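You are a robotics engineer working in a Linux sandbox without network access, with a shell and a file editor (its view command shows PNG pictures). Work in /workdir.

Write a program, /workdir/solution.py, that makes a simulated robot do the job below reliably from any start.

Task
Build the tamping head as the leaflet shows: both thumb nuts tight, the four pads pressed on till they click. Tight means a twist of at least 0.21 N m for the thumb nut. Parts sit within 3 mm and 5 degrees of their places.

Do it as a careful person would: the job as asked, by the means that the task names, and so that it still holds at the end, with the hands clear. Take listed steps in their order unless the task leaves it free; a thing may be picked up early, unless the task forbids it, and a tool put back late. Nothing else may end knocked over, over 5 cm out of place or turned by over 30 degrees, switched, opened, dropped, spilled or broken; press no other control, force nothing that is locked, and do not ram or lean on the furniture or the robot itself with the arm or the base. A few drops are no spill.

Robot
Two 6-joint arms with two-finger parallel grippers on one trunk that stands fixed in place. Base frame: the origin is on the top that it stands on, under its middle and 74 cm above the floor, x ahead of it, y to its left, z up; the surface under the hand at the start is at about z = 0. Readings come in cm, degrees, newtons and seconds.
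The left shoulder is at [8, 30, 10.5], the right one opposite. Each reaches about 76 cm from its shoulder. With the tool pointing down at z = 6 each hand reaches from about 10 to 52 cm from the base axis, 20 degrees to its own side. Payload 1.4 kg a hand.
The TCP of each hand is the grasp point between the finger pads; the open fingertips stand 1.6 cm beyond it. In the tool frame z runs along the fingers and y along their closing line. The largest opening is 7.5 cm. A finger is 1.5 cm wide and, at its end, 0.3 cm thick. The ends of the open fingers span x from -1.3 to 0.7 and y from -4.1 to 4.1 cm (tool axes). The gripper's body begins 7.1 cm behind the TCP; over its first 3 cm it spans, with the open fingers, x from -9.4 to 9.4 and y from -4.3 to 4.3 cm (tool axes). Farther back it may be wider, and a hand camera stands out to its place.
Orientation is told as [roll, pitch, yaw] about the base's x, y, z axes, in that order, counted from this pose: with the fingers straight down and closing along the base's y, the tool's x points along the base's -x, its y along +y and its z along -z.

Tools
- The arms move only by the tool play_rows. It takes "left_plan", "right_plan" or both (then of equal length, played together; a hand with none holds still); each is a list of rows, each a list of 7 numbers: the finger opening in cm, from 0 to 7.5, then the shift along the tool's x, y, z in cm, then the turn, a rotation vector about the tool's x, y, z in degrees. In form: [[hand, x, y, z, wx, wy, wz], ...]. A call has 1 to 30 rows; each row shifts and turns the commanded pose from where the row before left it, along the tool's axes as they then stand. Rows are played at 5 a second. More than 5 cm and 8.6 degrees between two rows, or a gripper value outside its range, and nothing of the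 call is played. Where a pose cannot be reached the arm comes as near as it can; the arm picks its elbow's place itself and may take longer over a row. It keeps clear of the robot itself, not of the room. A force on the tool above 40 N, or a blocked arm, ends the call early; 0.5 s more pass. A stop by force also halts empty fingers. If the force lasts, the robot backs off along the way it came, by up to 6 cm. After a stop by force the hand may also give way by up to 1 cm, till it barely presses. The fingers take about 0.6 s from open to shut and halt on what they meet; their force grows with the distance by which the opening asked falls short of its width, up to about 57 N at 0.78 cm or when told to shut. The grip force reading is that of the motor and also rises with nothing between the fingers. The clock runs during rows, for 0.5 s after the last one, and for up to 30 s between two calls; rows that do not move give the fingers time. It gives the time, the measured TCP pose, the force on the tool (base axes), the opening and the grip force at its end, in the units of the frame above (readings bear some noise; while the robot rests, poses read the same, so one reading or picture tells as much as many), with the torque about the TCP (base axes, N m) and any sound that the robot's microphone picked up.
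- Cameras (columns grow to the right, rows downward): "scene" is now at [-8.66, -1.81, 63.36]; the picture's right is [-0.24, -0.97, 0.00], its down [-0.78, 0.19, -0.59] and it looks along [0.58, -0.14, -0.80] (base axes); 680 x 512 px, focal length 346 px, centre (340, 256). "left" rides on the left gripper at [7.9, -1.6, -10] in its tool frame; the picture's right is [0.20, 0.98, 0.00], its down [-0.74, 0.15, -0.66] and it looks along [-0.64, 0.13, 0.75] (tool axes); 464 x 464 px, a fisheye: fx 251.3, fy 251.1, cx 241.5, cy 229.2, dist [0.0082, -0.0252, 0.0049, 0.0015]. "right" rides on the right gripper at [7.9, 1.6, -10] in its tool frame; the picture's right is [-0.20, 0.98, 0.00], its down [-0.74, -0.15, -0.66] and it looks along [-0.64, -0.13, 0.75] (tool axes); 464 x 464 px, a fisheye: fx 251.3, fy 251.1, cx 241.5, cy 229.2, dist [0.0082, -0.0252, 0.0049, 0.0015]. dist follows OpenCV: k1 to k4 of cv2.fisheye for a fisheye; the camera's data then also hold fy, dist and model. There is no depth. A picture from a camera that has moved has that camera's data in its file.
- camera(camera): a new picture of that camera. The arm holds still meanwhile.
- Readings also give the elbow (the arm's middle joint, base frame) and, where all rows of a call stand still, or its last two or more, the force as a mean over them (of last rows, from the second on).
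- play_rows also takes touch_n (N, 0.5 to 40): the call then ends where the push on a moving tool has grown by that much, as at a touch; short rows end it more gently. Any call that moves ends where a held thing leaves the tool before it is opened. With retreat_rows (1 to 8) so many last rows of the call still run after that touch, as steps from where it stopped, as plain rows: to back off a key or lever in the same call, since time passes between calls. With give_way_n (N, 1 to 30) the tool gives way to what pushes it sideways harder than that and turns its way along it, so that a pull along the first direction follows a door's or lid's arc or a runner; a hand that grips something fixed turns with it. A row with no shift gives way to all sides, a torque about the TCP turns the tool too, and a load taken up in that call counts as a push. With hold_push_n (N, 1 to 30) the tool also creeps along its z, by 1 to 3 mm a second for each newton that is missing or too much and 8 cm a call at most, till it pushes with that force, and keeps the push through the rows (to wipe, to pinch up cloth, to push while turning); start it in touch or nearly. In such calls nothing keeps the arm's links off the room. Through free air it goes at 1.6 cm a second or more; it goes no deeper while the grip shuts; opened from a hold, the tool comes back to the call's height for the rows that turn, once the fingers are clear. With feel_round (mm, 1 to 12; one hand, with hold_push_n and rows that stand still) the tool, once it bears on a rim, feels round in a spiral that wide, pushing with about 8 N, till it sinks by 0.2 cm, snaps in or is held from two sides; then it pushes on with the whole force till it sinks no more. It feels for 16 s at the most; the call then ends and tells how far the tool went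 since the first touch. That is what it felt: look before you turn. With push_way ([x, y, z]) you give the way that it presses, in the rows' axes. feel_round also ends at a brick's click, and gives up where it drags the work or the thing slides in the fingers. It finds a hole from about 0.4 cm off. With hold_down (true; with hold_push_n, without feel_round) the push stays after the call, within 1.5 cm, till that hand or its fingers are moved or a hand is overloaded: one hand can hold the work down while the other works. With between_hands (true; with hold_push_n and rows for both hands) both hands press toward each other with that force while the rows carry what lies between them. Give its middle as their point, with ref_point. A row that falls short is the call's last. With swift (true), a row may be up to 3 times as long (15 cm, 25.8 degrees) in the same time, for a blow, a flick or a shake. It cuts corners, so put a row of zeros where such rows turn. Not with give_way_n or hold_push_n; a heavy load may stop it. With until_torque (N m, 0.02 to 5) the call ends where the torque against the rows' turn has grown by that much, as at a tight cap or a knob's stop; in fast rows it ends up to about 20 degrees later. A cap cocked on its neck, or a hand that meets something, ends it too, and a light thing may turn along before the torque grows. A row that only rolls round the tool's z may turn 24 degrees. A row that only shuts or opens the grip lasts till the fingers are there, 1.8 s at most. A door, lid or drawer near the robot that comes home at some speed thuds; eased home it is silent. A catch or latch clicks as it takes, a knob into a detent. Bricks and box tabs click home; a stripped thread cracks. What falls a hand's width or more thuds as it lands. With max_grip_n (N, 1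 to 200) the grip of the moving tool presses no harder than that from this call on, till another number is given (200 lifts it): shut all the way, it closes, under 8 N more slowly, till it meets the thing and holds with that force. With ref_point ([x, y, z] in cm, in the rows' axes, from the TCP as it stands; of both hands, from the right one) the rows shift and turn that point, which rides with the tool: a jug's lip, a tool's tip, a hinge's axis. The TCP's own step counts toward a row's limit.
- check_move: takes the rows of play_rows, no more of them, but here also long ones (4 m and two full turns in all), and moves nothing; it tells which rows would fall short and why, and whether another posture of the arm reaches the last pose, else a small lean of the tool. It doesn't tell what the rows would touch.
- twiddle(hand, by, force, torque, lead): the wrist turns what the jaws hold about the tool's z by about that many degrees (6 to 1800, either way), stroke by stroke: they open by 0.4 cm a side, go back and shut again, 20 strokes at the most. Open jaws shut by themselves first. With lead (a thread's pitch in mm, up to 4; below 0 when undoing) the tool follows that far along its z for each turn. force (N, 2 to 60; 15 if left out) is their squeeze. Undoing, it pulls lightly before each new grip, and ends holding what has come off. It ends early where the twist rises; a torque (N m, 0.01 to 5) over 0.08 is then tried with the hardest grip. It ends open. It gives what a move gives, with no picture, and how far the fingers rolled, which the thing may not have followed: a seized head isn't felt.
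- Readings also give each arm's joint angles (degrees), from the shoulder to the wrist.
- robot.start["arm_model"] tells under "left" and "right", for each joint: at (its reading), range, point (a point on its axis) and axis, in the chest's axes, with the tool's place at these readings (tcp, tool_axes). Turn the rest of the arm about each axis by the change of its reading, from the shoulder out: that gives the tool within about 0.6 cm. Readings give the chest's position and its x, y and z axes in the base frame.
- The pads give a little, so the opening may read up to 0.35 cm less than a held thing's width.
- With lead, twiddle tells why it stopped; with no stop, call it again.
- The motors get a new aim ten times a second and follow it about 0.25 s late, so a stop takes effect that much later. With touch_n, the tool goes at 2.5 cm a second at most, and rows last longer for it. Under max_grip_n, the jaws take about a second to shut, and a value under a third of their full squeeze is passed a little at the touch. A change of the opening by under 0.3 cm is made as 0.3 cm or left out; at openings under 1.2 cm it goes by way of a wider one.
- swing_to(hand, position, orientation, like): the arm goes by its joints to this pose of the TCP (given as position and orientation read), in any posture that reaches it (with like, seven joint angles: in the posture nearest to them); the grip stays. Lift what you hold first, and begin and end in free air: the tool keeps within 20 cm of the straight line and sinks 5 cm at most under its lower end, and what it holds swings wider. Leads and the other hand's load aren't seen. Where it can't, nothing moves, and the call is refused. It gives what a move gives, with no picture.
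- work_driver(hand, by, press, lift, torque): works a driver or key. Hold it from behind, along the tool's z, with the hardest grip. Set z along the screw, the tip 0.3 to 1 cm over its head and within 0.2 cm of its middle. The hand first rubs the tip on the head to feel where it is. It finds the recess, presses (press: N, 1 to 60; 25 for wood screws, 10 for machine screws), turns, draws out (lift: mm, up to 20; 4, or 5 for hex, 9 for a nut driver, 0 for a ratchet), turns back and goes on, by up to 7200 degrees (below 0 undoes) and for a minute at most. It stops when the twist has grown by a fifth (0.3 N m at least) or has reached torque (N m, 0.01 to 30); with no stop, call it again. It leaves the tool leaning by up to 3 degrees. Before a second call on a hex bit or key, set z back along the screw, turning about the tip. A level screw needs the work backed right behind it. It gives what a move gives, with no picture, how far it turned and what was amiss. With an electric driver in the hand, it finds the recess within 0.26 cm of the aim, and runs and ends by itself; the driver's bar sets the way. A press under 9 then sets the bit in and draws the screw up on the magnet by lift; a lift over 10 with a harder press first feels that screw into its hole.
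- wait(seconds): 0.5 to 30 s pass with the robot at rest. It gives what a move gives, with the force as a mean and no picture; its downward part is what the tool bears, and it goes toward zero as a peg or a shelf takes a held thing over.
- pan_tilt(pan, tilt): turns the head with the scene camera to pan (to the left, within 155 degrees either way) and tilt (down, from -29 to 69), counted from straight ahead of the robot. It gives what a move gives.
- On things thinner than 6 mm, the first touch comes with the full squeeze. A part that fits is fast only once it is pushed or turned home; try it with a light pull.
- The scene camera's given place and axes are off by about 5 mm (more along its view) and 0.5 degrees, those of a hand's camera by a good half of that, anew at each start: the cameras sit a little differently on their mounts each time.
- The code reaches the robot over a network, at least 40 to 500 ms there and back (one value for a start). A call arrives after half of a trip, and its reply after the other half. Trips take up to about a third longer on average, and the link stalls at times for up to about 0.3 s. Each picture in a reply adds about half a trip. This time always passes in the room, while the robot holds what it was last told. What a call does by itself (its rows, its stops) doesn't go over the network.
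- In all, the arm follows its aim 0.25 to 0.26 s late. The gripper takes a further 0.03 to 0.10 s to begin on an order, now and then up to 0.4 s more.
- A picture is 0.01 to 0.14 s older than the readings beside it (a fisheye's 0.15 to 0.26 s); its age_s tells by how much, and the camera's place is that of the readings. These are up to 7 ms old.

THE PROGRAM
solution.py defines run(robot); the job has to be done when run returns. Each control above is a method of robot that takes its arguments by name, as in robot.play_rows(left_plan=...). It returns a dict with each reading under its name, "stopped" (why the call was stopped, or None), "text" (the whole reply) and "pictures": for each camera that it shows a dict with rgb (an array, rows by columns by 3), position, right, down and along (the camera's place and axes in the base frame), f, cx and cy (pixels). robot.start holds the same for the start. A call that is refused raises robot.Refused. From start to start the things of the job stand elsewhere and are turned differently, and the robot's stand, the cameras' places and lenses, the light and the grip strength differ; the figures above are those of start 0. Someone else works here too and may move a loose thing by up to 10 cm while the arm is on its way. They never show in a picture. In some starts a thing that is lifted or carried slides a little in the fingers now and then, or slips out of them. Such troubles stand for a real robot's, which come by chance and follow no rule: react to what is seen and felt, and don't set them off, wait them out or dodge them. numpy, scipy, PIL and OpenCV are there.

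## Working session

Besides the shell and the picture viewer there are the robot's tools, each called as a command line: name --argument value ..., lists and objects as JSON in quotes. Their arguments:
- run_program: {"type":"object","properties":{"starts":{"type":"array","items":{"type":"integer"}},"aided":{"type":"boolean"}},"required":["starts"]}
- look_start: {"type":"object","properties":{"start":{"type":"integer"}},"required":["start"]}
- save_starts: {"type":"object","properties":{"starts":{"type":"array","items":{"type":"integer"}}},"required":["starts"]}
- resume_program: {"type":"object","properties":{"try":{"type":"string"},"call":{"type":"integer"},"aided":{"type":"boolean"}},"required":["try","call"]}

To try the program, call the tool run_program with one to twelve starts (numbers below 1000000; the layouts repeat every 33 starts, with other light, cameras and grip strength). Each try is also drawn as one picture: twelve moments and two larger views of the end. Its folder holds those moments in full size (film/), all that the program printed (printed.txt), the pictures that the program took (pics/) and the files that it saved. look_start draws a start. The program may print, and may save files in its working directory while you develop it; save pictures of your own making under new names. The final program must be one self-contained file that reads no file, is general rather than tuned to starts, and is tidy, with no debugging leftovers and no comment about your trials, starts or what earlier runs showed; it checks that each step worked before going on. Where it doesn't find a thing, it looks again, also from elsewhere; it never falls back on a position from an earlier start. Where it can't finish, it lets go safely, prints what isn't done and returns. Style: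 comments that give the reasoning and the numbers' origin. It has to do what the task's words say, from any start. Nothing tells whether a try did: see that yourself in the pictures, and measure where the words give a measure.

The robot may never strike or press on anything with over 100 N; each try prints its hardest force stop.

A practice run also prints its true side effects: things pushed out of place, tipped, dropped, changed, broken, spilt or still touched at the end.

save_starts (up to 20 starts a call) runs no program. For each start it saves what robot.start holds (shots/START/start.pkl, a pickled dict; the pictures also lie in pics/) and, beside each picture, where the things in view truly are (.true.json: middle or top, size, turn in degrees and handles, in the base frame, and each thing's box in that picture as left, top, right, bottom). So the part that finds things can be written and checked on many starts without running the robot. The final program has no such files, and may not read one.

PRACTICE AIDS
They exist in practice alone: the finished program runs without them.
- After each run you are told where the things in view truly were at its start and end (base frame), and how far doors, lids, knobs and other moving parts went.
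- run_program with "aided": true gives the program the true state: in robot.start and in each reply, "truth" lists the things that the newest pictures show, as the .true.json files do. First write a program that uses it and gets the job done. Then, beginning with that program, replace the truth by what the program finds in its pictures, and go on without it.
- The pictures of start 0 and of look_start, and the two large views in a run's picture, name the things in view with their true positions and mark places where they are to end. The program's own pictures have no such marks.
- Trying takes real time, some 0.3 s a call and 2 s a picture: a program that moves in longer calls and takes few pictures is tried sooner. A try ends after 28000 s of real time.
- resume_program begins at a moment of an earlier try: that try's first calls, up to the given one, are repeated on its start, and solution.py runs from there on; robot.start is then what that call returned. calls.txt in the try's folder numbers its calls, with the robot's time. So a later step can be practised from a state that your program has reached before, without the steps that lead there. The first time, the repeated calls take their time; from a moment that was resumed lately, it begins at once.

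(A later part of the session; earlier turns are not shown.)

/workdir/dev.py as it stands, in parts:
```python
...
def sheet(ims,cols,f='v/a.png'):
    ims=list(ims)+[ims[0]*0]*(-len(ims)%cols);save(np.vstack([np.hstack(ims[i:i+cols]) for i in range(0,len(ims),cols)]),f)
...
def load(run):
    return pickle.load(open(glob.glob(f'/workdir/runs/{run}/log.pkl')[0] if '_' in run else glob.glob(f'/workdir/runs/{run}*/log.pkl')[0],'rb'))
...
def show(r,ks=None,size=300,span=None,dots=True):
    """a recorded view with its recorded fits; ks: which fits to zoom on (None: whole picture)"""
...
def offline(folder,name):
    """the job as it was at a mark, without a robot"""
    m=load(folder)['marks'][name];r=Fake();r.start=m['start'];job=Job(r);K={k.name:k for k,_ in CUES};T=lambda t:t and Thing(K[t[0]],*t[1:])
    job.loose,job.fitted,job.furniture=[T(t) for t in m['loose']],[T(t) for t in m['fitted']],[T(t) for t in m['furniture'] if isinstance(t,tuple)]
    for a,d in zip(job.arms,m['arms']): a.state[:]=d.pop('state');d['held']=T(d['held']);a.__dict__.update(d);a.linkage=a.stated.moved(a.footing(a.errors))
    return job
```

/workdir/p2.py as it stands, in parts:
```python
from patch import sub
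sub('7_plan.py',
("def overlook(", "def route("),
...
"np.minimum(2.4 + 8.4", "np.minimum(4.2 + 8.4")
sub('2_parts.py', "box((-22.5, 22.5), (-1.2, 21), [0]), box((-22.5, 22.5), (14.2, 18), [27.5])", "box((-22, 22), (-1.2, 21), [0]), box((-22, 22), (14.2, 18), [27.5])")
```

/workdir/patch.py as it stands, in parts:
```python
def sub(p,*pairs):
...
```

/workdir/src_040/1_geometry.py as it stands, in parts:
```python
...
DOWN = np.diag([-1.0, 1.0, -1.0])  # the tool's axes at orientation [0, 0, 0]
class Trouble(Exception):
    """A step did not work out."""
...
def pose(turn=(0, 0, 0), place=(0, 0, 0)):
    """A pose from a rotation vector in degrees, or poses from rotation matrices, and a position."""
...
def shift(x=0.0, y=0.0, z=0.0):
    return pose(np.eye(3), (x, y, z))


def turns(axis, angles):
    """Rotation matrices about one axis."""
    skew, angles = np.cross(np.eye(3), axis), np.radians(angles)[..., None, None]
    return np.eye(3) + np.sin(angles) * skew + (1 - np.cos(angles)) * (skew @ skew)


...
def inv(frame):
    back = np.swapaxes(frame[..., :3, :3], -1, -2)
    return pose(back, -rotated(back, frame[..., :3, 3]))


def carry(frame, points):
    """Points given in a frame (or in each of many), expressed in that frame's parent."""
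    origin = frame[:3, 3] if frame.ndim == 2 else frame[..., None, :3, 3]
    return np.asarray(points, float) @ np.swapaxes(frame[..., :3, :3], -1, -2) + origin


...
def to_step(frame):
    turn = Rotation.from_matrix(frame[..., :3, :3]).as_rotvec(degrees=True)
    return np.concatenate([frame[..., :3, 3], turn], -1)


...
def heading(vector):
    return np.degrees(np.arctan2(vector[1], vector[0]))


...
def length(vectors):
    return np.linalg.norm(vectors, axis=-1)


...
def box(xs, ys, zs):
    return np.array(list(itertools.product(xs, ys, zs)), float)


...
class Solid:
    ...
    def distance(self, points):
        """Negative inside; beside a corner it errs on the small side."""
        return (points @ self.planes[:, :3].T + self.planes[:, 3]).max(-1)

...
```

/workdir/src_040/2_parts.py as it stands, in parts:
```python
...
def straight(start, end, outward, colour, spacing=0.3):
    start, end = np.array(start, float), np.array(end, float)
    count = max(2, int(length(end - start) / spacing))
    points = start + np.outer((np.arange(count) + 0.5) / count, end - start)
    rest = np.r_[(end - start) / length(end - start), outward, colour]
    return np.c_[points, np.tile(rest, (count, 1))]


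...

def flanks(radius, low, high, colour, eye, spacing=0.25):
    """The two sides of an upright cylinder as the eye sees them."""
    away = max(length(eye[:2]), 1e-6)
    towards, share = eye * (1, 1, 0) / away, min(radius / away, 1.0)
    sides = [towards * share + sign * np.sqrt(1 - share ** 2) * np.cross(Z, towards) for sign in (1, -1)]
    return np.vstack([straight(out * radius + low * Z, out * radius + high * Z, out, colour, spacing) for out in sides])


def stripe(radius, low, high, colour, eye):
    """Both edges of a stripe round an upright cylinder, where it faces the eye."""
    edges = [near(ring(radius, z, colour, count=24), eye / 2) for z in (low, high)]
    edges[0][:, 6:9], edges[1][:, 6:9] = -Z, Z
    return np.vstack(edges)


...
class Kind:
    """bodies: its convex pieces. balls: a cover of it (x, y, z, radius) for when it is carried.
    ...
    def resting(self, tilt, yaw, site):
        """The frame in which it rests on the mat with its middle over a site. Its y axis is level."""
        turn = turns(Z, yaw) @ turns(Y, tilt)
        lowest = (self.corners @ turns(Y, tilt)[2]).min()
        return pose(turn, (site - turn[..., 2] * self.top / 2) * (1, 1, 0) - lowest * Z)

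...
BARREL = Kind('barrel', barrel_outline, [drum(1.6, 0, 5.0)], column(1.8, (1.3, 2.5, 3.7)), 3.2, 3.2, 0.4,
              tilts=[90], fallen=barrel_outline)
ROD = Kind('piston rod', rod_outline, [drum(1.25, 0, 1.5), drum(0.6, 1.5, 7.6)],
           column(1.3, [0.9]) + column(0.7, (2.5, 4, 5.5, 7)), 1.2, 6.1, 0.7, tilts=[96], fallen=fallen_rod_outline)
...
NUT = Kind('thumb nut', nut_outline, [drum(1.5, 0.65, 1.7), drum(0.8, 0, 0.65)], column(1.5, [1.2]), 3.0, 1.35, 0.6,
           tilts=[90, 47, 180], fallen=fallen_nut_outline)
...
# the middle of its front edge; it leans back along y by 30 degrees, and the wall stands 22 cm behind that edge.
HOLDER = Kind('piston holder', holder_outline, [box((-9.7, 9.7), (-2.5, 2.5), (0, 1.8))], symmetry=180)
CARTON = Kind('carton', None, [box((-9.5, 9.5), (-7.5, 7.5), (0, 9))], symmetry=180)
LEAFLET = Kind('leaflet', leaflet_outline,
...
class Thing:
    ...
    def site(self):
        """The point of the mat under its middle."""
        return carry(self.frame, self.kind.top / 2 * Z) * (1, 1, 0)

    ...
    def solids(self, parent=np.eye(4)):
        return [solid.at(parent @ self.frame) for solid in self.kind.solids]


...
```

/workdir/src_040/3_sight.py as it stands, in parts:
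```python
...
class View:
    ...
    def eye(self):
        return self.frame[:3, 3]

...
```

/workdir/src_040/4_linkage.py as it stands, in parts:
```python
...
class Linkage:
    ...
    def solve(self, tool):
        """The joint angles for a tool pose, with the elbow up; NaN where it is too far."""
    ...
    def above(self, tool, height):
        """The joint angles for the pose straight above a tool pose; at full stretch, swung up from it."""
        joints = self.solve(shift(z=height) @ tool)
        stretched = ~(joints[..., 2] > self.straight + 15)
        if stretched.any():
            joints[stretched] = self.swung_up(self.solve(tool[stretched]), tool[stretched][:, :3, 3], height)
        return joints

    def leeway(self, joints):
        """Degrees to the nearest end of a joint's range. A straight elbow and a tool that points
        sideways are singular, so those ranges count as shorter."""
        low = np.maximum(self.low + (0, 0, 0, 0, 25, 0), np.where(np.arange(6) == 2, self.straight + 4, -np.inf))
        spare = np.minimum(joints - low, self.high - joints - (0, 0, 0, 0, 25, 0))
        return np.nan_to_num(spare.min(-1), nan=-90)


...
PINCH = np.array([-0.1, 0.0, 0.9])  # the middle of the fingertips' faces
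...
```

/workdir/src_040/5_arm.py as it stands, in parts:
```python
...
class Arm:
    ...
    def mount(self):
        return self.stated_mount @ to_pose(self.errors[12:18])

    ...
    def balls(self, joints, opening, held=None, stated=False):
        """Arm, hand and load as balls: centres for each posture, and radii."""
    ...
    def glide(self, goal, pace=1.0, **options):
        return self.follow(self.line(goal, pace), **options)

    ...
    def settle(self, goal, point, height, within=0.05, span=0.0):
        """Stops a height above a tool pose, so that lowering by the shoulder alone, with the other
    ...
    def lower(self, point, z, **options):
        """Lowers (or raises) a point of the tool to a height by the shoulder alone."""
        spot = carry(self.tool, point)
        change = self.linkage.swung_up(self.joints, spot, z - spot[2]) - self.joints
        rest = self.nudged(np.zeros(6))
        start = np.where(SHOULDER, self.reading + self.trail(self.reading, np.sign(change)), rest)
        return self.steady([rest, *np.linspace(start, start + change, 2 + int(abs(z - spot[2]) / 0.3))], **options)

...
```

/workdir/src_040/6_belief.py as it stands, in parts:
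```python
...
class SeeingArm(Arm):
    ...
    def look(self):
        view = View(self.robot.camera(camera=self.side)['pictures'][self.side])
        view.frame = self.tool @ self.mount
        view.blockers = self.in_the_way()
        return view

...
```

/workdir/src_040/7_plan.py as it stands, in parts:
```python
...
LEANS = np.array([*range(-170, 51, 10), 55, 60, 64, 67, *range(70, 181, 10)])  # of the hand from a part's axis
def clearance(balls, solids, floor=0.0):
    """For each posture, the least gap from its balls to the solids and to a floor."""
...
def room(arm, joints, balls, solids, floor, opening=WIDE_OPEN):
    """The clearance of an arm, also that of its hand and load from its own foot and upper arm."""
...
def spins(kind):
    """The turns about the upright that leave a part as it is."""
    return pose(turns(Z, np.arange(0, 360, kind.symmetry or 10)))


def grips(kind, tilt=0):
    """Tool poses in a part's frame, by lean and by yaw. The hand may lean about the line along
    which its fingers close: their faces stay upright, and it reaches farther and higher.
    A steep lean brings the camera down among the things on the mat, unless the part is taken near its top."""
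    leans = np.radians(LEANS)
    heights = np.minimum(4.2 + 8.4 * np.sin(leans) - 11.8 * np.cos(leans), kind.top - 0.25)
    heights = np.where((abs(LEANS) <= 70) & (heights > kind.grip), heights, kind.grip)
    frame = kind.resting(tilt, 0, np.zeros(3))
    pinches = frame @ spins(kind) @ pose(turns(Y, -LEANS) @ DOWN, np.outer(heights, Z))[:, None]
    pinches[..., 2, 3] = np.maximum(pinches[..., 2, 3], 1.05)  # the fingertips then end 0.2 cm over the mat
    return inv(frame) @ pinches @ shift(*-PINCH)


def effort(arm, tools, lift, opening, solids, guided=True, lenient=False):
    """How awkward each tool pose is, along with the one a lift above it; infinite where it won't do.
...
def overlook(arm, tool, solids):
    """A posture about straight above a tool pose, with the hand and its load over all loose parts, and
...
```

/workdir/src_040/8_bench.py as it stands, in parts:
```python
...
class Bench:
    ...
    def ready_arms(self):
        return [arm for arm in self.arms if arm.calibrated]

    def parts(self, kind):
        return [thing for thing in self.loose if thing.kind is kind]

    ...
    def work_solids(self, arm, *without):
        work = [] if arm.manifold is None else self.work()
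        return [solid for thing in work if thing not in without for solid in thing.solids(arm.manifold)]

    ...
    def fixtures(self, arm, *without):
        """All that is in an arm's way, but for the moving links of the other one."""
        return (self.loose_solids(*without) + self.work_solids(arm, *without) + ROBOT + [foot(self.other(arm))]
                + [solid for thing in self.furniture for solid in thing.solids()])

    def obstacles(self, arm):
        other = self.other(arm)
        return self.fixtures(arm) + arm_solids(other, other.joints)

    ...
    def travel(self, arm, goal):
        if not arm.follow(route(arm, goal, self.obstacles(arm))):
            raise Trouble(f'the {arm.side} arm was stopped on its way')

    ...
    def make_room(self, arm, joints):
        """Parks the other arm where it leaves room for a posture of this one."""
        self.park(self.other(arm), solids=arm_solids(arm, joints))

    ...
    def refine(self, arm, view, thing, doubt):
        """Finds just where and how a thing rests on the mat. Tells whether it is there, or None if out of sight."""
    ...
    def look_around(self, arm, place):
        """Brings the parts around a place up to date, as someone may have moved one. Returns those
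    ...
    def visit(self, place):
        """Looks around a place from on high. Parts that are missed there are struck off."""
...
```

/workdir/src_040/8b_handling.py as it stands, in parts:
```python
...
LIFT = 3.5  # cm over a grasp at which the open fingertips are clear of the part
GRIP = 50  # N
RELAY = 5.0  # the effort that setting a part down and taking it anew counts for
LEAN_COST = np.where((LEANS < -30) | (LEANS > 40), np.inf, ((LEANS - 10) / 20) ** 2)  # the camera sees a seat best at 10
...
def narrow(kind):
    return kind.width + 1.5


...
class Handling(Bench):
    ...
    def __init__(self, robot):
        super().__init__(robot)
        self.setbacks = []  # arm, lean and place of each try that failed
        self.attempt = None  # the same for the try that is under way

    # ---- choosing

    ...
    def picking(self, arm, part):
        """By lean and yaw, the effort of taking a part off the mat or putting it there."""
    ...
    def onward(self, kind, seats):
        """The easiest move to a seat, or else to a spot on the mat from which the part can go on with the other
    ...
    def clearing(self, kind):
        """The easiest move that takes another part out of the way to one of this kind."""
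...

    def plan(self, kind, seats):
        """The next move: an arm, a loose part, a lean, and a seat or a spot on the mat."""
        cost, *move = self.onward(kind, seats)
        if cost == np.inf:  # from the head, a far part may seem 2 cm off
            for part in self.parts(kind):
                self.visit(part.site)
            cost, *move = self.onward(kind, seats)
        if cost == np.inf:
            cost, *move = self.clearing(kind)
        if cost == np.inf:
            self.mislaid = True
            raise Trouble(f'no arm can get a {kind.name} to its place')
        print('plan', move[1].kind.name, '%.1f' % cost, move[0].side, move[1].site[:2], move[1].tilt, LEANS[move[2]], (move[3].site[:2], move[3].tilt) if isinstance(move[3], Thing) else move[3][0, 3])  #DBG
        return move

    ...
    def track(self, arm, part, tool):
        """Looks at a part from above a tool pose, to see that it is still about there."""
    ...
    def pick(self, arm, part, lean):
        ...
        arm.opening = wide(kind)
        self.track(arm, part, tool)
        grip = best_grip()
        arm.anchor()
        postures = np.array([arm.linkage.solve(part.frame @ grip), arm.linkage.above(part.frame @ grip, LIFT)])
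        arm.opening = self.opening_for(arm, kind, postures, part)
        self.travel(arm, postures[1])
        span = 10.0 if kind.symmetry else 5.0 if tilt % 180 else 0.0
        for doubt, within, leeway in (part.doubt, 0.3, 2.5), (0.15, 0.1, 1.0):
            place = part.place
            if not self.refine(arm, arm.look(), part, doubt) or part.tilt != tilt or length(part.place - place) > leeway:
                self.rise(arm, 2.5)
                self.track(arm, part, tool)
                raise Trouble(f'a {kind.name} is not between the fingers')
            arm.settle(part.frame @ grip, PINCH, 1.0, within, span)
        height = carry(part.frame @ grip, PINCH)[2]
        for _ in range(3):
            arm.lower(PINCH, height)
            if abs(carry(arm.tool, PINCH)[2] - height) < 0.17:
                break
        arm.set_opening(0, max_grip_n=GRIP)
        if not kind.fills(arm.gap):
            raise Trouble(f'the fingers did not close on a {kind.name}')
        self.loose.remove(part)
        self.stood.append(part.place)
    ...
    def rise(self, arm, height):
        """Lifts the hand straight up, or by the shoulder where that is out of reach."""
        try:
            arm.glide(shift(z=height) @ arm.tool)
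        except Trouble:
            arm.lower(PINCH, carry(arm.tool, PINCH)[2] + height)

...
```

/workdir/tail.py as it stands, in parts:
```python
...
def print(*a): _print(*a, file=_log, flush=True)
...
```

```bash
cd /workdir && cat > lg.sh <<'EOF'
#!/bin/bash
# lg.sh run start [n]: compact event log
grep -E "^TEST [df]|^TEST r|^TROUBLE|^plan|^Giving|^moved" runs/$1_start$2/log.txt | grep -v "TROUBLE TEST" | grep -vE "^plan.*\] 0 -?[0-9]+ -?[0-9.]+$" | sed -E 's/ +/ /g; s/array//; s/ ~.*//; s/ File.*//; s/^TROUBLE/T/; s/([0-9])\.[0-9]+/\1/g; s/\. / /g;s/\.\]/]/g; s/Not done.*//' | cut -c1-100 | head -${3:-40}
EOF
chmod +x lg.sh; for s in 1 4 6 8 9 13 15 22 24; do echo "== $s"; ./lg.sh 040 $s 48; done
```

```text
== 1
moved barrel [29 -2 0 ] [21 -1 0]
T a barrel rests otherwise than it seemed to 49
TEST drop barrel 1 [22 -3 0 ] 60
plan barrel 5 right [25 -1] 90 64 (([28., 16]), 0)
TEST drop piston rod 0 [34 2 0 ] 230
plan piston rod 9 right [33 0] 96 -60 (([ 24., -36]), 0)
TEST flip thumb nut 90 0 right 50 [ 8 -14 0] 414
TEST flip failed a thumb nut is not between the fingers
TEST drop pad 2 [ 43 -48 0 ] 714
T a pad rests otherwise than it seemed to 754
plan pad 6 right [ 42 -51] 45 50 (([28., 6]), 0)
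== 4
TEST drop barrel 1 [49 32 0 ] 66
plan barrel 10 left [47 32] 90 100 (([24., 28]), 90)
plan barrel 5 left [23 27] 90 64 (([18., -8]), 0)
TEST drop piston rod 1 [49 39 0 ] 236
plan piston rod 8 left [47 41 ] 96 70 (([42., 40]), 0)
TEST drop thumb nut 2 [31 -7 0 ] 441
T the manifold is not where it was 470 nter(arm, self.bring(arm, seat), misses)
TEST flip pad 90 0 left 50 [22 36 0] 891
TEST rests 90 True
TEST flip pad 180 1 left -130 [40 30 0] 926
TEST rests 180 True
T a pad rests otherwise than it seemed to 1029
plan pad 11 left [40 30] 180 -130 (([18., 34]), 90)
T a pad is not between the fingers 1071
plan pad 12 left [40 29] 180 140 (([18., -2]), 90)
T a pad rests otherwise than it seemed to 1074
T a pad rests otherwise than it seemed to 1076
plan pad 16 left [40 30] 180 -140 (([24., 38]), 90)
plan pad 6 left [24 38] 90 55 (([46., 38]), 0)
== 6
TEST drop barrel 1 [25 11 0 ] 67
plan barrel 5 right [26 11] 90 -40 (([ 22., -34]), 0)
TEST drop piston rod 1 [45 -1 0 ] 211
plan piston rod 9 right [45 -4] 96 -60 (([ 24., -34]), 0)
TEST flip thumb nut 90 0 right 50 [ 20 -32 0] 406
TEST flip failed a thumb nut is not between the fingers
TEST drop pad 2 [ 29 -13 0 ] 699
== 8
TEST drop barrel 0 [37 -2 0 ] 66
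plan barrel 7 right [38 -4] 90 -40 (([ 32., -14]), 0)
TEST drop piston rod 1 [52 35 0 ] 258
plan piston rod 8 left [51 38] 96 70 (([44., 36]), 0)
TEST flip thumb nut 90 0 left 50 [18 32 0] 441
TEST flip failed a thumb nut is not between the fingers
T a thumb nut has slipped out of the hand 476
T a thumb nut rests otherwise than it seemed to 485
T a thumb nut has slipped out of the hand 500
moved thumb nut [ 31 -11 -0] [40 -7 1]
T a thumb nut rests otherwise than it seemed to 522
T a thumb nut is not between the fingers 532
plan thumb nut 16 left [40 -7] 180 -130 (([22., 36]), 90)
plan thumb nut 9 left [21 35] 90 50 (([44., 36]), 0)
T the left arm was stopped on its way 581 ^^^^^^^^^^^^^^^^^^^^^^^^^^^^^^^^^^^^^^^^
plan thumb nut 17 left [12 -7] 180 -130 (([20., 32]), 90)
plan thumb nut 10 left [19 32] 90 50 (([40., 34]), 0)
TEST drop pad 3 [24 0 0 ] 933
T a pad rests otherwise than it seemed to 1028
plan pad 15 right [27 0] 45 100 (([ 24., -26]), 90)
T a pad is not between the fingers 1074
plan pad 22 right [27 0] 45 100 (([ 20., -22]), 90)
T the right hand cannot get there 1076 ^^^^^^^^^^^^^^^^^^^^^^^^^^^^^^^^^^^^^^^^
plan pad 7 left [26 1] 0 -30 (([26., 40]), 0)
T a pad is not between the fingers 1095
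plan pad 17 left [26 1] 45 -70 (([ 26., -10]), 90)
T a pad rests otherwise than it seemed to 1097
plan pad 8 right [26 1] 0 50 (([ 34., -14]), 0)
T a pad is not where it was 1102
T a pad is not where it was 1131
T a pad is not where it was 1164
T a pad is not where it was 1197
Giving up, as a pad is not where it was 
== 9
TEST drop barrel 0 [41 7 0 ] 60
plan barrel 6 right [40 6] 90 -50 (([ 30., -16]), 0)
T a barrel is not between the fingers 164
plan barrel 7 right [40 6] 90 -40 (([ 28., -20]), 0)
T a barrel is not between the fingers 174
plan barrel 10 left [40 6] 90 -80 (([ 24., -12]), 90)
plan barrel 5 left [ 23 -12 ] 90 -40 (([22., 36]), 0)
TEST drop piston rod 0 [46 38 0 ] 261
plan piston rod 6 left [75 41] 0 60 (([24., 0]), 0)
plan piston rod 9 left [43 39] 96 -50 (([24., 36]), 0)
T a piston rod is not between the fingers 396
plan piston rod 10 left [43 39] 96 -60 (([22., 40]), 0)
TEST flip thumb nut 90 0 left -40 [ 28 -16 0] 474
TEST rests 90 True
TEST flip thumb nut 180 5 right 140 [ 18 -36 0] 509
TEST flip failed the right hand cannot get there
T a thumb nut rests otherwise than it seemed to 522
plan thumb nut 10 left [ 29 -16] 90 -40 (([18., 40]), 0)
TEST drop pad 1 [48 1 0 ] 853
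== 13
TEST drop barrel 1 [48 33 0 ] 61
plan barrel 6 left [47 32] 90 -50 (([16., 40]), 0)
T a barrel is not between the fingers 164
plan barrel 9 left [47 32] 90 -40 (([22., 40]), 0)
T a barrel is not between the fingers 172
plan barrel 12 left [47 32] 90 -50 (([16., 40]), 0)
T a barrel is not between the fingers 182
plan barrel 13 left [47 32] 90 -80 (([40., 38]), 90)
plan barrel 5 left [40 38 ] 90 -40 (([22., 40]), 0)
T a barrel is not between the fingers 211
plan barrel 6 left [40 38] 90 -50 (([16., 40]), 0)
T the left arm was stopped on its way 228 ^^^^^^^^^^^^^^^^^^^^^^^^^^^^^^^^^^^^^^^^
TEST drop piston rod 1 [48 12 0 ] 279
plan piston rod 8 left [78 25] 0 70 (([40., 40]), 0)
plan piston rod 19 left [47 10] 96 120 (([18., 38]), 96)
plan piston rod 7 left [17 37] 96 70 (([40., 40]), 0)
TEST flip thumb nut 90 0 left 50 [20 40 0] 510
TEST flip failed a thumb nut is not between the fingers
TEST flip pad 90 0 left 50 [18 22 0] 824
moved pad [18 -7 0] [ 13 -12 0]
TEST flip failed a pad rests otherwise than it seemed to
== 15
TEST drop barrel 0 [38 40 0 ] 58
plan barrel 5 left [69 46] 0 50 (([20., 4]), 0)
moved barrel [70 45 0] [63 41 0]
T a barrel rests otherwise than it seemed to 75
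plan barrel 5 left [38 42] 90 -40 (([22., 40]), 0)
T a barrel is not between the fingers 112
plan barrel 10 left [38 42] 90 110 (([18., 38]), 90)
plan barrel 5 left [18 38] 90 60 (([48., 38]), 0)
T no arm can get a barrel to its place 197
plan barrel 9 left [74 16 ] 0 60 (([18., 0]), 0)
T no arm can get a barrel to its place 257
T no arm can get a barrel to its place 268
T no arm can get a barrel to its place 279
T no arm can get a barrel to its place 290
T no arm can get a barrel to its place 301
T no arm can get a barrel to its place 312
T no arm can get a barrel to its place 323
T no arm can get a barrel to its place 334
Giving up, as no arm can get a barrel to its place 
== 22
TEST drop barrel 0 [39 -4 0 ] 73
plan barrel 6 right [15 26] 0 60 (([34., 16]), 0)
plan barrel 11 right [40 -7] 90 -90 (([ 20., -34]), 90)
plan barrel 5 right [ 20 -34] 90 60 (([34., 16]), 0)
TEST drop piston rod 2 [ 47 -10 0 ] 290
plan piston rod 7 right [45 -9] 96 70 (([20., 4]), 0)
TEST flip thumb nut 90 0 right 50 [ 26 -30 0] 479
TEST rests 90 True
TEST flip thumb nut 180 0 left 140 [16 36 0] 509
TEST flip failed the left hand cannot get there
moved thumb nut [ 26 -28 0 ] [ 27 -28 1]
T a thumb nut rests otherwise than it seemed to 537
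plan thumb nut 10 right [ 27 -29] 90 50 (([ 48., -38]), 0)
TEST drop pad 0 [ 61 -28 0 ] 868
plan pad 7 right [ 75 -37] 0 55 (([ 44., -38]), 0)
== 24
TEST drop barrel 0 [38 51 0 ] 64
plan barrel 5 left [75 16] 0 60 (([ 26., -18]), 0)
T a barrel has slipped out of the hand 144
plan barrel 5 left [38 50 ] 90 -40 (([20., 40]), 0)
plan barrel 7 left [75 16] 0 64 (([ 32., -24]), 0)
TEST drop piston rod 2 [48 21 0 ] 264
plan piston rod 7 left [71 35] 0 50 (([40., 0]), 0)
T a piston rod has slipped out of the hand 343
plan piston rod 18 left [47 24] 96 -90 (([20., 32]), 96)
plan piston rod 7 left [20 32] 96 70 (([46., 36]), 0)
T no arm can get a piston rod to its place 442
T no arm can get a piston rod to its place 468
T no arm can get a piston rod to its place 494
T no arm can get a piston rod to its place 520
T no arm can get a piston rod to its place 546
T no arm can get a piston rod to its place 572
T no arm can get a piston rod to its place 598
T no arm can get a piston rod to its place 624
Giving up, as no arm can get a piston rod to its place 
```

```bash
cd /workdir && for s in 1 6 8 13; do echo == $s; grep -B7 "TEST flip failed a thumb" runs/040_start$s/log.txt | cut -c1-130; done; echo; for s in 9 13 15; do echo == $s; grep -B3 "TROUBLE a barrel is not betw" runs/040_start$s/log.txt | cut -c1-110; done; grep -c "rests" runs/040_start*/log.txt
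```

```text
== 1
  work [-0.01  0.   -0.03  0.08  0.01 -0.02] 0.59 69
  dip [0. 0.] [ 0.   -0.04] z -0.97 press 0.03 [-1.51 -1.22 -0.15] 408
  sink [-0.03  0.07  0.99  0.21 -0.03  0.05]
  sink [-0.07  0.07  0.12  0.42  0.26  0.21]
  inspect True [ 0.01  0.02 -0.01  1.32  0.02  0.01] 0.93 183
MARK ate0 call 414
TEST flip thumb nut 90 0.2 right 50 [  8. -14.   0.] 414
TEST flip failed a thumb nut is not between the fingers
== 6
  work [ 0.02 -0.04 -0.01  0.04  0.03 -0.06] 0.59 67
  dip [-0.06 -0.15] [0.04 0.04] z -1.49 press -0.30 [ 1.23  1.78 -0.09] 400
  sink [ 0.03 -0.11  0.56 -0.1  -0.37 -0.11]
  sink [ 0.11 -0.01  0.05 -0.16 -0.37 -0.03]
  inspect True [ 0.04  0.   -0.02  0.55 -0.03  0.  ] 0.93 173
MARK ate0 call 406
TEST flip thumb nut 90 0.3 right 50 [ 20. -32.   0.] 406
TEST flip failed a thumb nut is not between the fingers
== 8
  sink [ 0.09 -0.03  0.76 -0.69 -0.33 -0.06]
  sink [ 0.07 -0.03  0.4  -0.3  -0.25 -0.17]
  sink [ 0.07 -0.04  0.41 -0.34 -0.23 -0.17]
  sink [ 0.07 -0.04  0.41 -0.34 -0.23 -0.17]
  inspect True [ 0.01  0.    0.    0.11 -0.11 -0.08] 1.00 198
MARK ate0 call 441
TEST flip thumb nut 90 0.3 left 50 [18. 32.  0.] 441
TEST flip failed a thumb nut is not between the fingers
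== 13
  work [ 0.04 -0.15 -0.   -0.07  0.03 -0.24] 0.71 97
  dip [0. 0.] [-0.01  0.05] z -1.10 press 0.05 [ 0.    0.62 -0.17] 504
  sink [ 0.06 -0.02  1.19 -0.06 -0.56 -0.09]
  sink [ 0.09  0.09 -0.11  0.09 -0.3   0.18]
  inspect True [ 0.08 -0.   -0.01 -0.09  0.04  0.01] 1.00 169
MARK ate0 call 510
TEST flip thumb nut 90 0.9 left 50 [20. 40.  0.] 510
TEST flip failed a thumb nut is not between the fingers

== 9
  inspect True [ 0.15 -0.04 -0.06  1.1  -0.14  0.02] 0.92 46
MARK rel1 call 152
plan barrel 6.9 right [40.81  6.44] 90 -50 (array([ 30., -16.]), 0)
TROUBLE a barrel is not between the fingers 164 ~~~~~^^^^^^^^^^^^^^^^^^^^^^
--
Trying again, as a barrel is not between the fingers.
plan barrel 7.9 right [40.69  6.77] 90 -40 (array([ 28., -20.]), 0)
  rests barrel 90 -> 90 0.81 171
TROUBLE a barrel is not between the fingers 174 ~~~~~^^^^^^^^^^^^^^^^^^^^^^
== 13
  inspect True [ 0.32  0.03 -0.15  0.94  1.03  0.03] 0.96 48
MARK rel1 call 154
plan barrel 6.3 left [47.01 32.19] 90 -50 (array([16., 40.]), 0)
TROUBLE a barrel is not between the fingers 164 ~~~~~^^^^^^^^^^^^^^^^^^^^^^
MARK trouble164 call 164
Trying again, as a barrel is not between the fingers.
plan barrel 9.2 left [47.37 32.07] 90 -40 (array([22., 40.]), 0)
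TROUBLE a barrel is not between the fingers 172 ~~~~~^^^^^^^^^^^^^^^^^^^^^^
MARK trouble172 call 172
Trying again, as a barrel is not between the fingers.
plan barrel 12.1 left [47.41 32.08] 90 -50 (array([16., 40.]), 0)
TROUBLE a barrel is not between the fingers 182 ~~~~~^^^^^^^^^^^^^^^^^^^^^^
--
  down [-0.49 -0.04 -0.03  0.17 -0.06  0.04] -0.14422007709522955
  down [-0.24 -0.08 -0.07  0.15  0.24 -0.05] 0.512307806643582
plan barrel 5.5 left [40.05 38.1 ] 90 -40 (array([22., 40.]), 0)
TROUBLE a barrel is not between the fingers 211 ~~~~~^^^^^^^^^^^^^^^^^^^^^^
== 15
MARK rel3 call 101
plan barrel 5.8 left [38.28 42.81] 90 -40 (array([22., 40.]), 0)
  rests barrel 90 -> 90 0.96 109
TROUBLE a barrel is not between the fingers 112 ~~~~~^^^^^^^^^^^^^^^^^^^^^^
runs/040_start1/log.txt:15
runs/040_start10/log.txt:4
runs/040_start13/log.txt:4
runs/040_start14/log.txt:31
runs/040_start15/log.txt:7
runs/040_start2/log.txt:13
runs/040_start22/log.txt:10
runs/040_start24/log.txt:12
runs/040_start4/log.txt:19
runs/040_start6/log.txt:9
runs/040_start8/log.txt:21
runs/040_start9/log.txt:10
```

```bash
cd /workdir && cat > t.py <<'EOF'
from dev import *
ims=[]
def row(run,lo,hi):
    L=load(run);V=[v for v in L['views'] if lo<v['n']<=hi]
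    print(run,[(v['n'],[('%s %.2f %d'%(f['name'][:7],f['share'],f['count'])) for f in v['fits']][:4]) for v in V])
    return V
for run,lo,hi in (('040_start1',414,430),('040_start6',406,422),('040_start13',510,526),('040_start9',154,164),('040_start13',156,164),('040_start13',164,172),('040_start15',103,112)):
    L=load(run);nt=min([n for n,k,kw,r in L['calls'] if n>hi]+[9999])
    V=row(run,lo,hi)
    for v in V[1:3]: ims.append(show(v,None,300))
sheet(ims,5)
EOF
python t.py 2>&1 | cut -c1-420
```

```text
040_start1 [(417, ['nut_out 0.88 49', 'pad_out 0.89 51', 'pad_out 0.96 55']), (420, ['nut_out 0.95 53']), (422, ['nut_out 0.41 23', 'nut_out 0.41 23', 'fallen_ 0.16 9', 'fallen_ 0.12 7']), (425, ['nut_out 0.89 50', 'pad_out 0.91 52', 'pad_out 0.93 53'])]
040_start6 [(408, ['leaflet 1.00 26', 'nut_out 0.96 54', 'pad_out 1.00 57', 'pad_out 0.98 56']), (411, ['nut_out 1.00 56']), (413, ['nut_out 0.41 23', 'nut_out 0.41 23', 'fallen_ 0.12 7', 'fallen_ 0.16 9']), (417, ['leaflet 0.85 23', 'nut_out 0.91 51', 'pad_out 0.96 55', 'pad_out 0.96 55'])]
040_start13 [(515, ['nut_out 0.93 52', 'nut_out 0.91 51', 'pad_out 1.00 58']), (518, ['nut_out 0.80 45', 'nut_out 0.80 45', 'fallen_ 0.26 17', 'fallen_ 0.19 11']), (520, ['nut_out 0.45 25', 'nut_out 0.41 23', 'fallen_ 0.24 16', 'fallen_ 0.31 21']), (523, ['nut_out 1.00 56', 'pad_out 1.00 58', 'nut_out 0.98 55'])]
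040_start9 [(156, ['barrel_ 0.99 69', 'pad_out 1.00 23']), (159, ['barrel_ 0.79 55', 'barrel_ 0.33 23', 'barrel_ 0.16 10', 'barrel_ 0.32 21']), (161, ['barrel_ 0.40 28', 'barrel_ 0.16 11', 'barrel_ 0.28 18', 'barrel_ 0.28 16']), (164, ['barrel_ 1.00 70', 'pad_out 1.00 25', 'plate_o 0.98 141'])]
040_start13 [(159, ['barrel_ 0.51 36', 'barrel_ 0.23 16', 'barrel_ 0.47 33', 'barrel_ 0.47 33']), (161, ['barrel_ 0.43 30', 'barrel_ 0.17 12', 'barrel_ 0.43 30', 'barrel_ 0.43 30']), (164, ['barrel_ 0.99 69'])]
040_start13 [(166, ['barrel_ 0.96 67']), (169, ['barrel_ 0.40 28', 'barrel_ 0.19 13', 'barrel_ 0.36 25', 'barrel_ 0.40 28']), (172, ['barrel_ 0.99 69'])]
040_start15 [(104, ['barrel_ 0.99 69', 'rod_out 0.83 50', 'rod_out 0.82 51', 'fallen_ 0.35 22']), (107, ['barrel_ 0.79 55', 'barrel_ 0.20 14', 'barrel_ 0.47 33', 'barrel_ 0.40 28']), (109, ['barrel_ 0.90 63', 'barrel_ 0.15 10', 'barrel_ 0.80 56', 'barrel_ 0.66 46']), (112, ['barrel_ 0.97 68', 'rod_out 0.84 51', 'rod_out 0.82 51', 'fallen_ 0.35 21'])]
```

View /workdir/v/a.png

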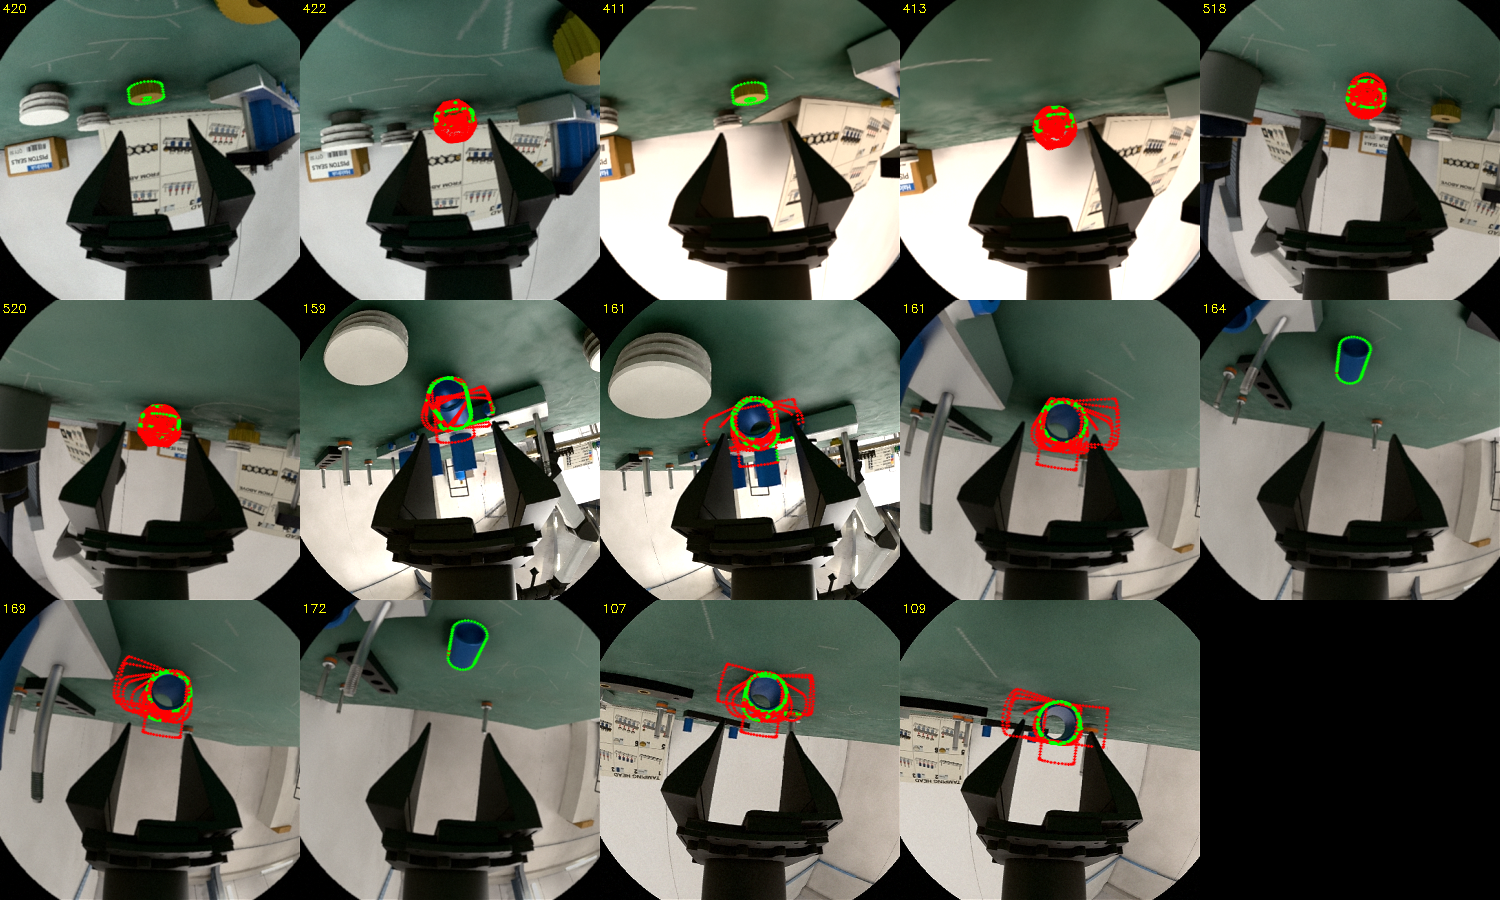

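```bash
cd /workdir && cat > t.py <<'EOF'
from dev import *
def why(run,mk,kind):
    job=offline(run,mk);m=load(run)['marks'][mk];job.stood=m['stood']
    for part in job.parts(kind):
        print(run,mk,part.site,part.tilt,'axis',heading(part.frame[:3,2]).round())
        print('   near',[(t.kind.name[:6],t.site[:2].round().tolist()) for t in job.loose+job.furniture if t is not part and min(s.distance(part.site+Z) for s in t.solids())<13], 'manif %.1f'%min(s.distance(part.site+Z) for s in job.work_solids(job.arms[0])))
        for arm in job.arms:
            tools=part.frame@grips(kind,part.tilt);lev=(abs(tools[...,2,1])<.1)&(tools[...,2,2]<-.2)
            out=[]
            for i,j in np.argwhere(lev):
                t=tools[i,j];q=arm.linkage.solve(t);lw=arm.linkage.leeway(q-arm.errors[:6])
                if lw<-3: continue
                b=arm.balls(q[None],narrow(kind));fl=np.where(b[1]<1.5,-1.2,-.3)
                out.append((int(LEANS[i]),int(j*10),round(float(lw)),round(float(clearance(b,[],fl)[0]),1),round(float(room(arm,q[None],b,job.fixtures(arm,part),-9,narrow(kind))[0]),1)))
            out=sorted(out,key=lambda o:-min(o[2]/5,o[3],o[4]))[:5]
            print('  ',arm.side,'pick %.1f'%job.picking(arm,part).min(),out)
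    return job
why('040_start15','trouble257',BARREL);why('040_start2','trouble344',ROD);why('040_start10','trouble309',ROD);why('040_start24','trouble442',ROD);why('040_start14','trouble205',BARREL)
a=offline('040_start15','trouble257').arms[0];print(a.linkage.low,a.linkage.high,a.linkage.straight,a.errors[:6],a.linkage.points,a.mount[:3,3])
EOF
python t.py 2>&1 | cut -c1-220
```

```text
040_start15 trouble257 [79.65 30.13  0.  ] 0 axis 0.0
   near [('piston', [66.0, 29.0])] manif 34.6
   left pick inf [(70, 10, 13, -0.3, -1.9), (67, 0, 1, 0.4, -2.0), (70, 0, 18, -0.3, -2.2), (70, 350, 14, -0.3, -2.2)]
   right pick inf []
040_start2 trouble344 [35.96 10.5   0.  ] 96 axis -69.0
   near [('leafle', [49.0, -23.0]), ('piston', [41.0, 17.0])] manif 9.6
   left pick inf [(140, 0, 34, 1.0, -0.3), (150, 0, 27, -0.2, -0.3), (100, 0, 29, 1.3, -0.4), (110, 0, 41, 1.1, -0.4), (120, 0, 49, 1.1, -0.4)]
   right pick inf [(100, 0, -1, 1.2, -0.4), (-90, 180, 4, 1.2, -0.5), (-80, 180, 18, 1.1, -0.6), (80, 0, 5, 1.3, -0.6), (90, 0, 2, 1.3, -0.6)]
040_start10 trouble309 [42.83 14.29  0.  ] 96 axis 138.0
   near [('pad', [44.0, -1.0]), ('leafle', [56.0, -5.0]), ('piston', [41.0, 27.0])] manif 9.0
   left pick inf [(-100, 180, 17, 1.3, -0.4), (-90, 180, 32, 1.2, -0.4), (-80, 180, 46, 1.1, -0.4), (-70, 180, 55, 1.1, -0.4), (-110, 180, 1, 1.3, -0.5)]
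   right pick inf []
040_start24 trouble442 [70.51 29.45  0.  ] 96 axis -88.0
   near [('piston', [62.0, 31.0])] manif 24.8
   left pick inf []
   right pick inf []
040_start14 trouble205 [52.65  1.03  0.  ] 90 axis -154.0
   near [('piston', [55.0, 10.0]), ('leafle', [53.0, -2.0])] manif 14.0
   left pick inf [(60, 0, 8, 1.8, -0.3), (64, 0, 8, 1.8, -0.3), (67, 0, 7, 1.8, -0.3), (70, 0, 7, 1.8, -0.3), (55, 0, 8, 1.8, -0.4)]
   right pick inf [(-50, 180, 56, 1.5, -0.6), (-70, 180, 16, 1.6, -0.7), (-60, 180, 47, 1.5, -0.7), (-40, 180, 55, 1.3, -0.7), (-30, 180, 53, -1.3, -0.7)]
[-148.  -88.    2.  -88.    2. -118.] [173. 118. 175.  88. 178. 118.] 13.76019246341125 [ 0.04  1.26 -0.44 -1.01 -1.17  1.82] [[ 5.44 30.56  6.74]
 [ 7.39 30.5  10.85]
 [18.2  30.2  34.94]
 [43.36 29.88 36.69]
 [47.37 29.88 29.33]
 [43.44 29.9  25.76]] [  7.98  -1.69 -10.29]
```

```bash
cd /workdir && cat > t.py <<'EOF'
from dev import *
import dev
job=offline('040_start15','trouble257');arm=job.arms[0];part=job.parts(BARREL)[0];H=[t for t in job.furniture if t.kind is HOLDER][0]
print(to_step(H.frame),to_step(part.frame),[(t.kind.name,to_step(t.frame)[[0,1,5]].round()) for t in job.furniture])
job.furniture.remove(H)
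HOLDER.grip,HOLDER.width=1.1,4.4
print('holder',dict(zip(LEANS.tolist(),job.picking(arm,H).min(1).round(1).tolist())).items().__repr__().replace('inf','-')[300:560])
for x in (-3,-6):
    H2=Thing(HOLDER,H.frame@shift(x*np.sign(H.frame[0,0])));c=job.picking(arm,H2).min(1);print(x,LEANS[c<99],c[c<99])
for u in (0,.3,.6,1.1):
  for h in (4.75,):
    o=[]
    for lean in range(60,71,2):
        t=part.frame@pose((0,0,-heading(part.frame[:3,0])))@shift(-u,0,h)@pose(turns(Y,-lean)@DOWN)@shift(*-PINCH);q=arm.linkage.solve(t)
        o.append((lean,round(float(arm.linkage.leeway(q-arm.errors[:6]))),round(float(carry(t,arm.mount[:3,3]+(.5,0,-.9))[2]),1)))
    print(u,h,o)
L=load('040_start15')
T=[t for n,ts in L['truth'].items() for t in (ts if isinstance(ts,list) else []) if 'holder' in t['name']];print(T[:1])
V=[v for v in L['views'] if 257<v['n']<270 or 185<v['n']<215];print([v['n'] for v in V])
sheet([show(v,None,464,dots=False) for v in V[:3]],3)
EOF
python t.py 2>&1 | cut -c1-420
```

```text
[65.72 28.91  0.34  0.    0.   44.25] [79.65 30.13  0.15  0.    0.   -0.22] [('leaflet', array([  53.,   -3., -135.])), ('piston holder', array([66., 29., 44.])), ('carton', array([ 31., -42.,  44.])), ('carton', array([-24., -46.,  48.])), ('carton', array([ 13., -57., 120.]))]
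holder , -), (100, -), (110, -), (120, -), (130, -), (140, -), (150, -), (160, -), (170, -), (180, -)])
-3 [40] [8.21]
-6 [30] [10.95]
0 4.75 [(60, -90, 3.5), (62, -90, 3.0), (64, -90, 2.5), (66, -90, 2.0), (68, 10, 1.5), (70, 18, 1.0)]
0.3 4.75 [(60, -90, 3.5), (62, -90, 3.0), (64, -90, 2.5), (66, 1, 2.0), (68, 14, 1.5), (70, 21, 1.0)]
0.6 4.75 [(60, -90, 3.5), (62, -90, 3.0), (64, -90, 2.5), (66, 10, 2.0), (68, 18, 1.5), (70, 24, 1.0)]
1.1 4.75 [(60, -90, 3.5), (62, -90, 3.0), (64, 7, 2.5), (66, 17, 2.0), (68, 23, 1.5), (70, 28, 1.0)]
[]
[187, 190, 195, 206, 210, 213, 266]
```

View /workdir/v/a.png

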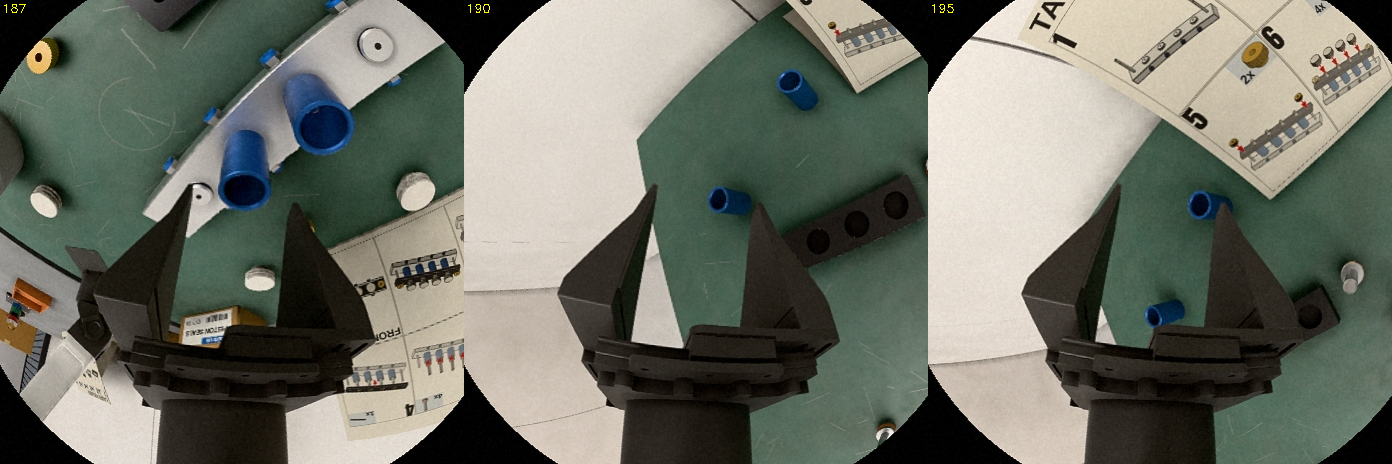

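```bash
cd /workdir && cat > p1.py <<'EOF'
from patch import sub
sub('2_parts.py',
('def flanks(','def stripe('),
'''def flanks(radius, low, high, colour, eye, spacing=0.25):
    """The two sides of an upright cylinder as the eye sees them; none if it looks along them."""
    away = max(length(eye[:2]), 1e-6)
    if away < 1.5 * radius:
        return np.zeros((0, 12))
    towards, share = eye * (1, 1, 0) / away, radius / away
    sides = [towards * share + sign * np.sqrt(1 - share ** 2) * np.cross(Z, towards) for sign in (1, -1)]
    return np.vstack([straight(out * radius + low * Z, out * radius + high * Z, out, colour, spacing) for out in sides])


''',
"""HOLDER = Kind('piston holder', holder_outline, [box((-9.7, 9.7), (-2.5, 2.5), (0, 1.8))], symmetry=180)""",
"""HOLDER = Kind('piston holder', holder_outline, [box((-9.7, 9.7), (-2.5, 2.5), (0, 1.8))],
              np.c_[box(np.linspace(-8, 8, 9), (-1, 1), [0.8]), np.full(18, 1.3)], symmetry=180)""")
sub('7_plan.py',
"""    frame = kind.resting(tilt, 0, np.zeros(3))
    pinches = frame @ spins(kind) @ pose(turns(Y, -LEANS) @ DOWN, np.outer(heights, Z))[:, None]
""","""    places = np.outer(heights, Z)
    if kind is BARREL and not tilt:  # at the steepest lean that the camera allows, the fingers' ends add some reach
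        places[LEANS == 67] -= 0.6 * X
    frame = kind.resting(tilt, 0, np.zeros(3))
    pinches = frame @ spins(kind) @ pose(turns(Y, -LEANS) @ DOWN, places)[:, None]
""")
sub('8_bench.py',
"for thing in self.furniture for solid in thing.solids()])","for thing in self.furniture if thing not in without for solid in thing.solids()])")
sub('8b_handling.py',
"""RELAY = 5.0""","""SHOVE = 3.5  # cm; a thing that is not part of the job may end up to 5 cm out of its place
RELAY = 5.0""",
"""        self.attempt = None  # the same for the try that is under way
""","""        self.attempt = None  # the same for the try that is under way
        self.shoved = False
""",
"""    def plan(self, kind, seats):""",
'''    def shove(self, kind):
        """Slides the piston holder aside with the fingertips, once, if that clears the way to a part of this kind."""
        opening, pushes = 1.5, [(np.inf,)]
        tips = (shift(0, -4.3, 1.1) @ spins(NUT) @ pose(turns(Y, -LEANS) @ DOWN)[:, None] @ shift(*-PINCH)).reshape(-1, 4, 4)
        holders = [thing for thing in self.furniture if thing.kind is HOLDER and not self.shoved]
        for holder, spin, arm, part in itertools.product(holders, spins(HOLDER), self.ready_arms(), self.parts(kind)):
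            frame, solids = holder.frame @ spin, self.fixtures(arm, holder)
            moved = Thing(HOLDER, frame @ shift(y=SHOVE))
            if clearance((carry(moved.frame, HOLDER.balls[:, :3]), HOLDER.balls[:, 3]), solids, -9) > 0.5:
                costs = (effort(arm, frame @ tips, LIFT, opening, solids + holder.solids(), False)
                         + effort(arm, moved.frame @ shift(y=1.2) @ tips, LIFT, opening, solids, False))
                then = effort(arm, part.frame @ grips(kind, part.tilt), LIFT, narrow(kind), solids + moved.solids(), False)
                pushes.append((costs.min() + then.min(), arm, holder, moved, frame @ tips[np.argmin(costs)]))
        cost, *push = min(pushes, key=lambda push: push[0])
        if cost == np.inf:
            return False
        arm, holder, moved, tool = push
        print('TEST shove %.1f' % cost, arm.side, holder.place, moved.place, to_step(tool), self.robot.n)  #DBG
        self.make_room(arm, arm.linkage.solve(tool))
        arm.opening = opening
        self.travel(arm, overlook(arm, tool, self.obstacles(arm)))
        was = holder.frame
        self.look_around(arm, holder.place)
        tool, moved.frame = (holder.frame @ inv(was) @ frame for frame in (tool, moved.frame))
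        self.travel(arm, arm.linkage.above(tool, LIFT))
        arm.settle(tool, PINCH, 1.0, 0.2)
        arm.lower(PINCH, carry(tool, PINCH)[2])
        gap = clearance(arm.balls(arm.joints, opening), holder.solids(), -9) + 0.3  # its solid is that much too wide
        self.shoved, holder.frame, holder.doubt = True, moved.frame, 1.0
        arm.glide(shift(*(SHOVE + gap) * moved.frame[:3, 1]) @ arm.tool, 0.4, free=False)
        self.rise(arm, LIFT)
        self.visit(holder.place)
        print('TEST shoved', holder.place, gap, self.robot.n)  #DBG
        return True

    def plan(self, kind, seats):''',
"""            cost, *move = self.clearing(kind)
        if cost == np.inf:
""","""            cost, *move = self.clearing(kind)
        if cost == np.inf and self.shove(kind):
            cost, *move = self.onward(kind, seats)
        if cost == np.inf:
""",
("        for doubt, within, leeway in (part.doubt","            arm.settle(part.frame @ grip, PINCH, 1.0, within, span)"),
"""        for doubt, within, leeway in (part.doubt, 0.3, 2.5), (0.15, 0.1, 1.0):
            place, view = part.place, arm.look()
            # From just over the mat, a part's edges may not show against what lies behind it.
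            there = self.refine(arm, view, part, doubt) or (within < 0.3 and view.eye[2] < 4.5)
            if not there or part.tilt != tilt or length(part.place - place) > leeway:
                self.rise(arm, 2.5)
                self.track(arm, part, tool)
                raise Trouble(f'a {kind.name} is not between the fingers')
""")
EOF
python p1.py; cat > t.py <<'EOF'
from dev import *
import dev
class Stop(Exception): pass
def mr(*a): raise Stop
for run,mk,kind in ('040_start15','trouble257',BARREL),('040_start15','trouble197',BARREL),('040_start2','trouble344',ROD),('040_start10','trouble309',ROD):
    job=offline(run,mk);job.make_room=mr;job.robot.n=0;t=time.time()
    for p in job.parts(kind):
        c=job.picking(job.arms[0],p).min(1);print(run,p.site,LEANS[c<99],c[c<99])
    try: print(job.shove(kind))
    except Stop: pass
    print('%.1fs'%(time.time()-t))
EOF
python t.py
```

```text
040_start15 [79.65 30.13  0.  ] [] []
TEST shove 5.0 left [65.72 28.91  0.34] [68.16 26.41  0.34] [ 62.18  32.38   2.06  43.32 134.32 -15.77] 0
0.2s
040_start15 [79.6  30.17  0.  ] [] []
040_start15 [74.82 14.45  0.  ] [] []
TEST shove 5.2 left [65.72 28.89  0.36] [68.17 26.39  0.36] [ 62.17  32.33   2.09  42.98 134.41 -15.64] 0
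0.3s
040_start2 [35.96 10.5   0.  ] [] []
TEST shove 2.1 left [40.92 17.09  0.13] [44.42 17.04  0.13] [ 35.96  17.17   1.86   1.03 140.    -0.38] 0
0.3s
040_start10 [42.83 14.29  0.  ] [] []
TEST shove 3.0 left [40.84 26.93 -0.29] [37.34 26.97 -0.29] [ 45.04  26.9    1.71   0.8  180.     0.  ] 0
0.3s
```

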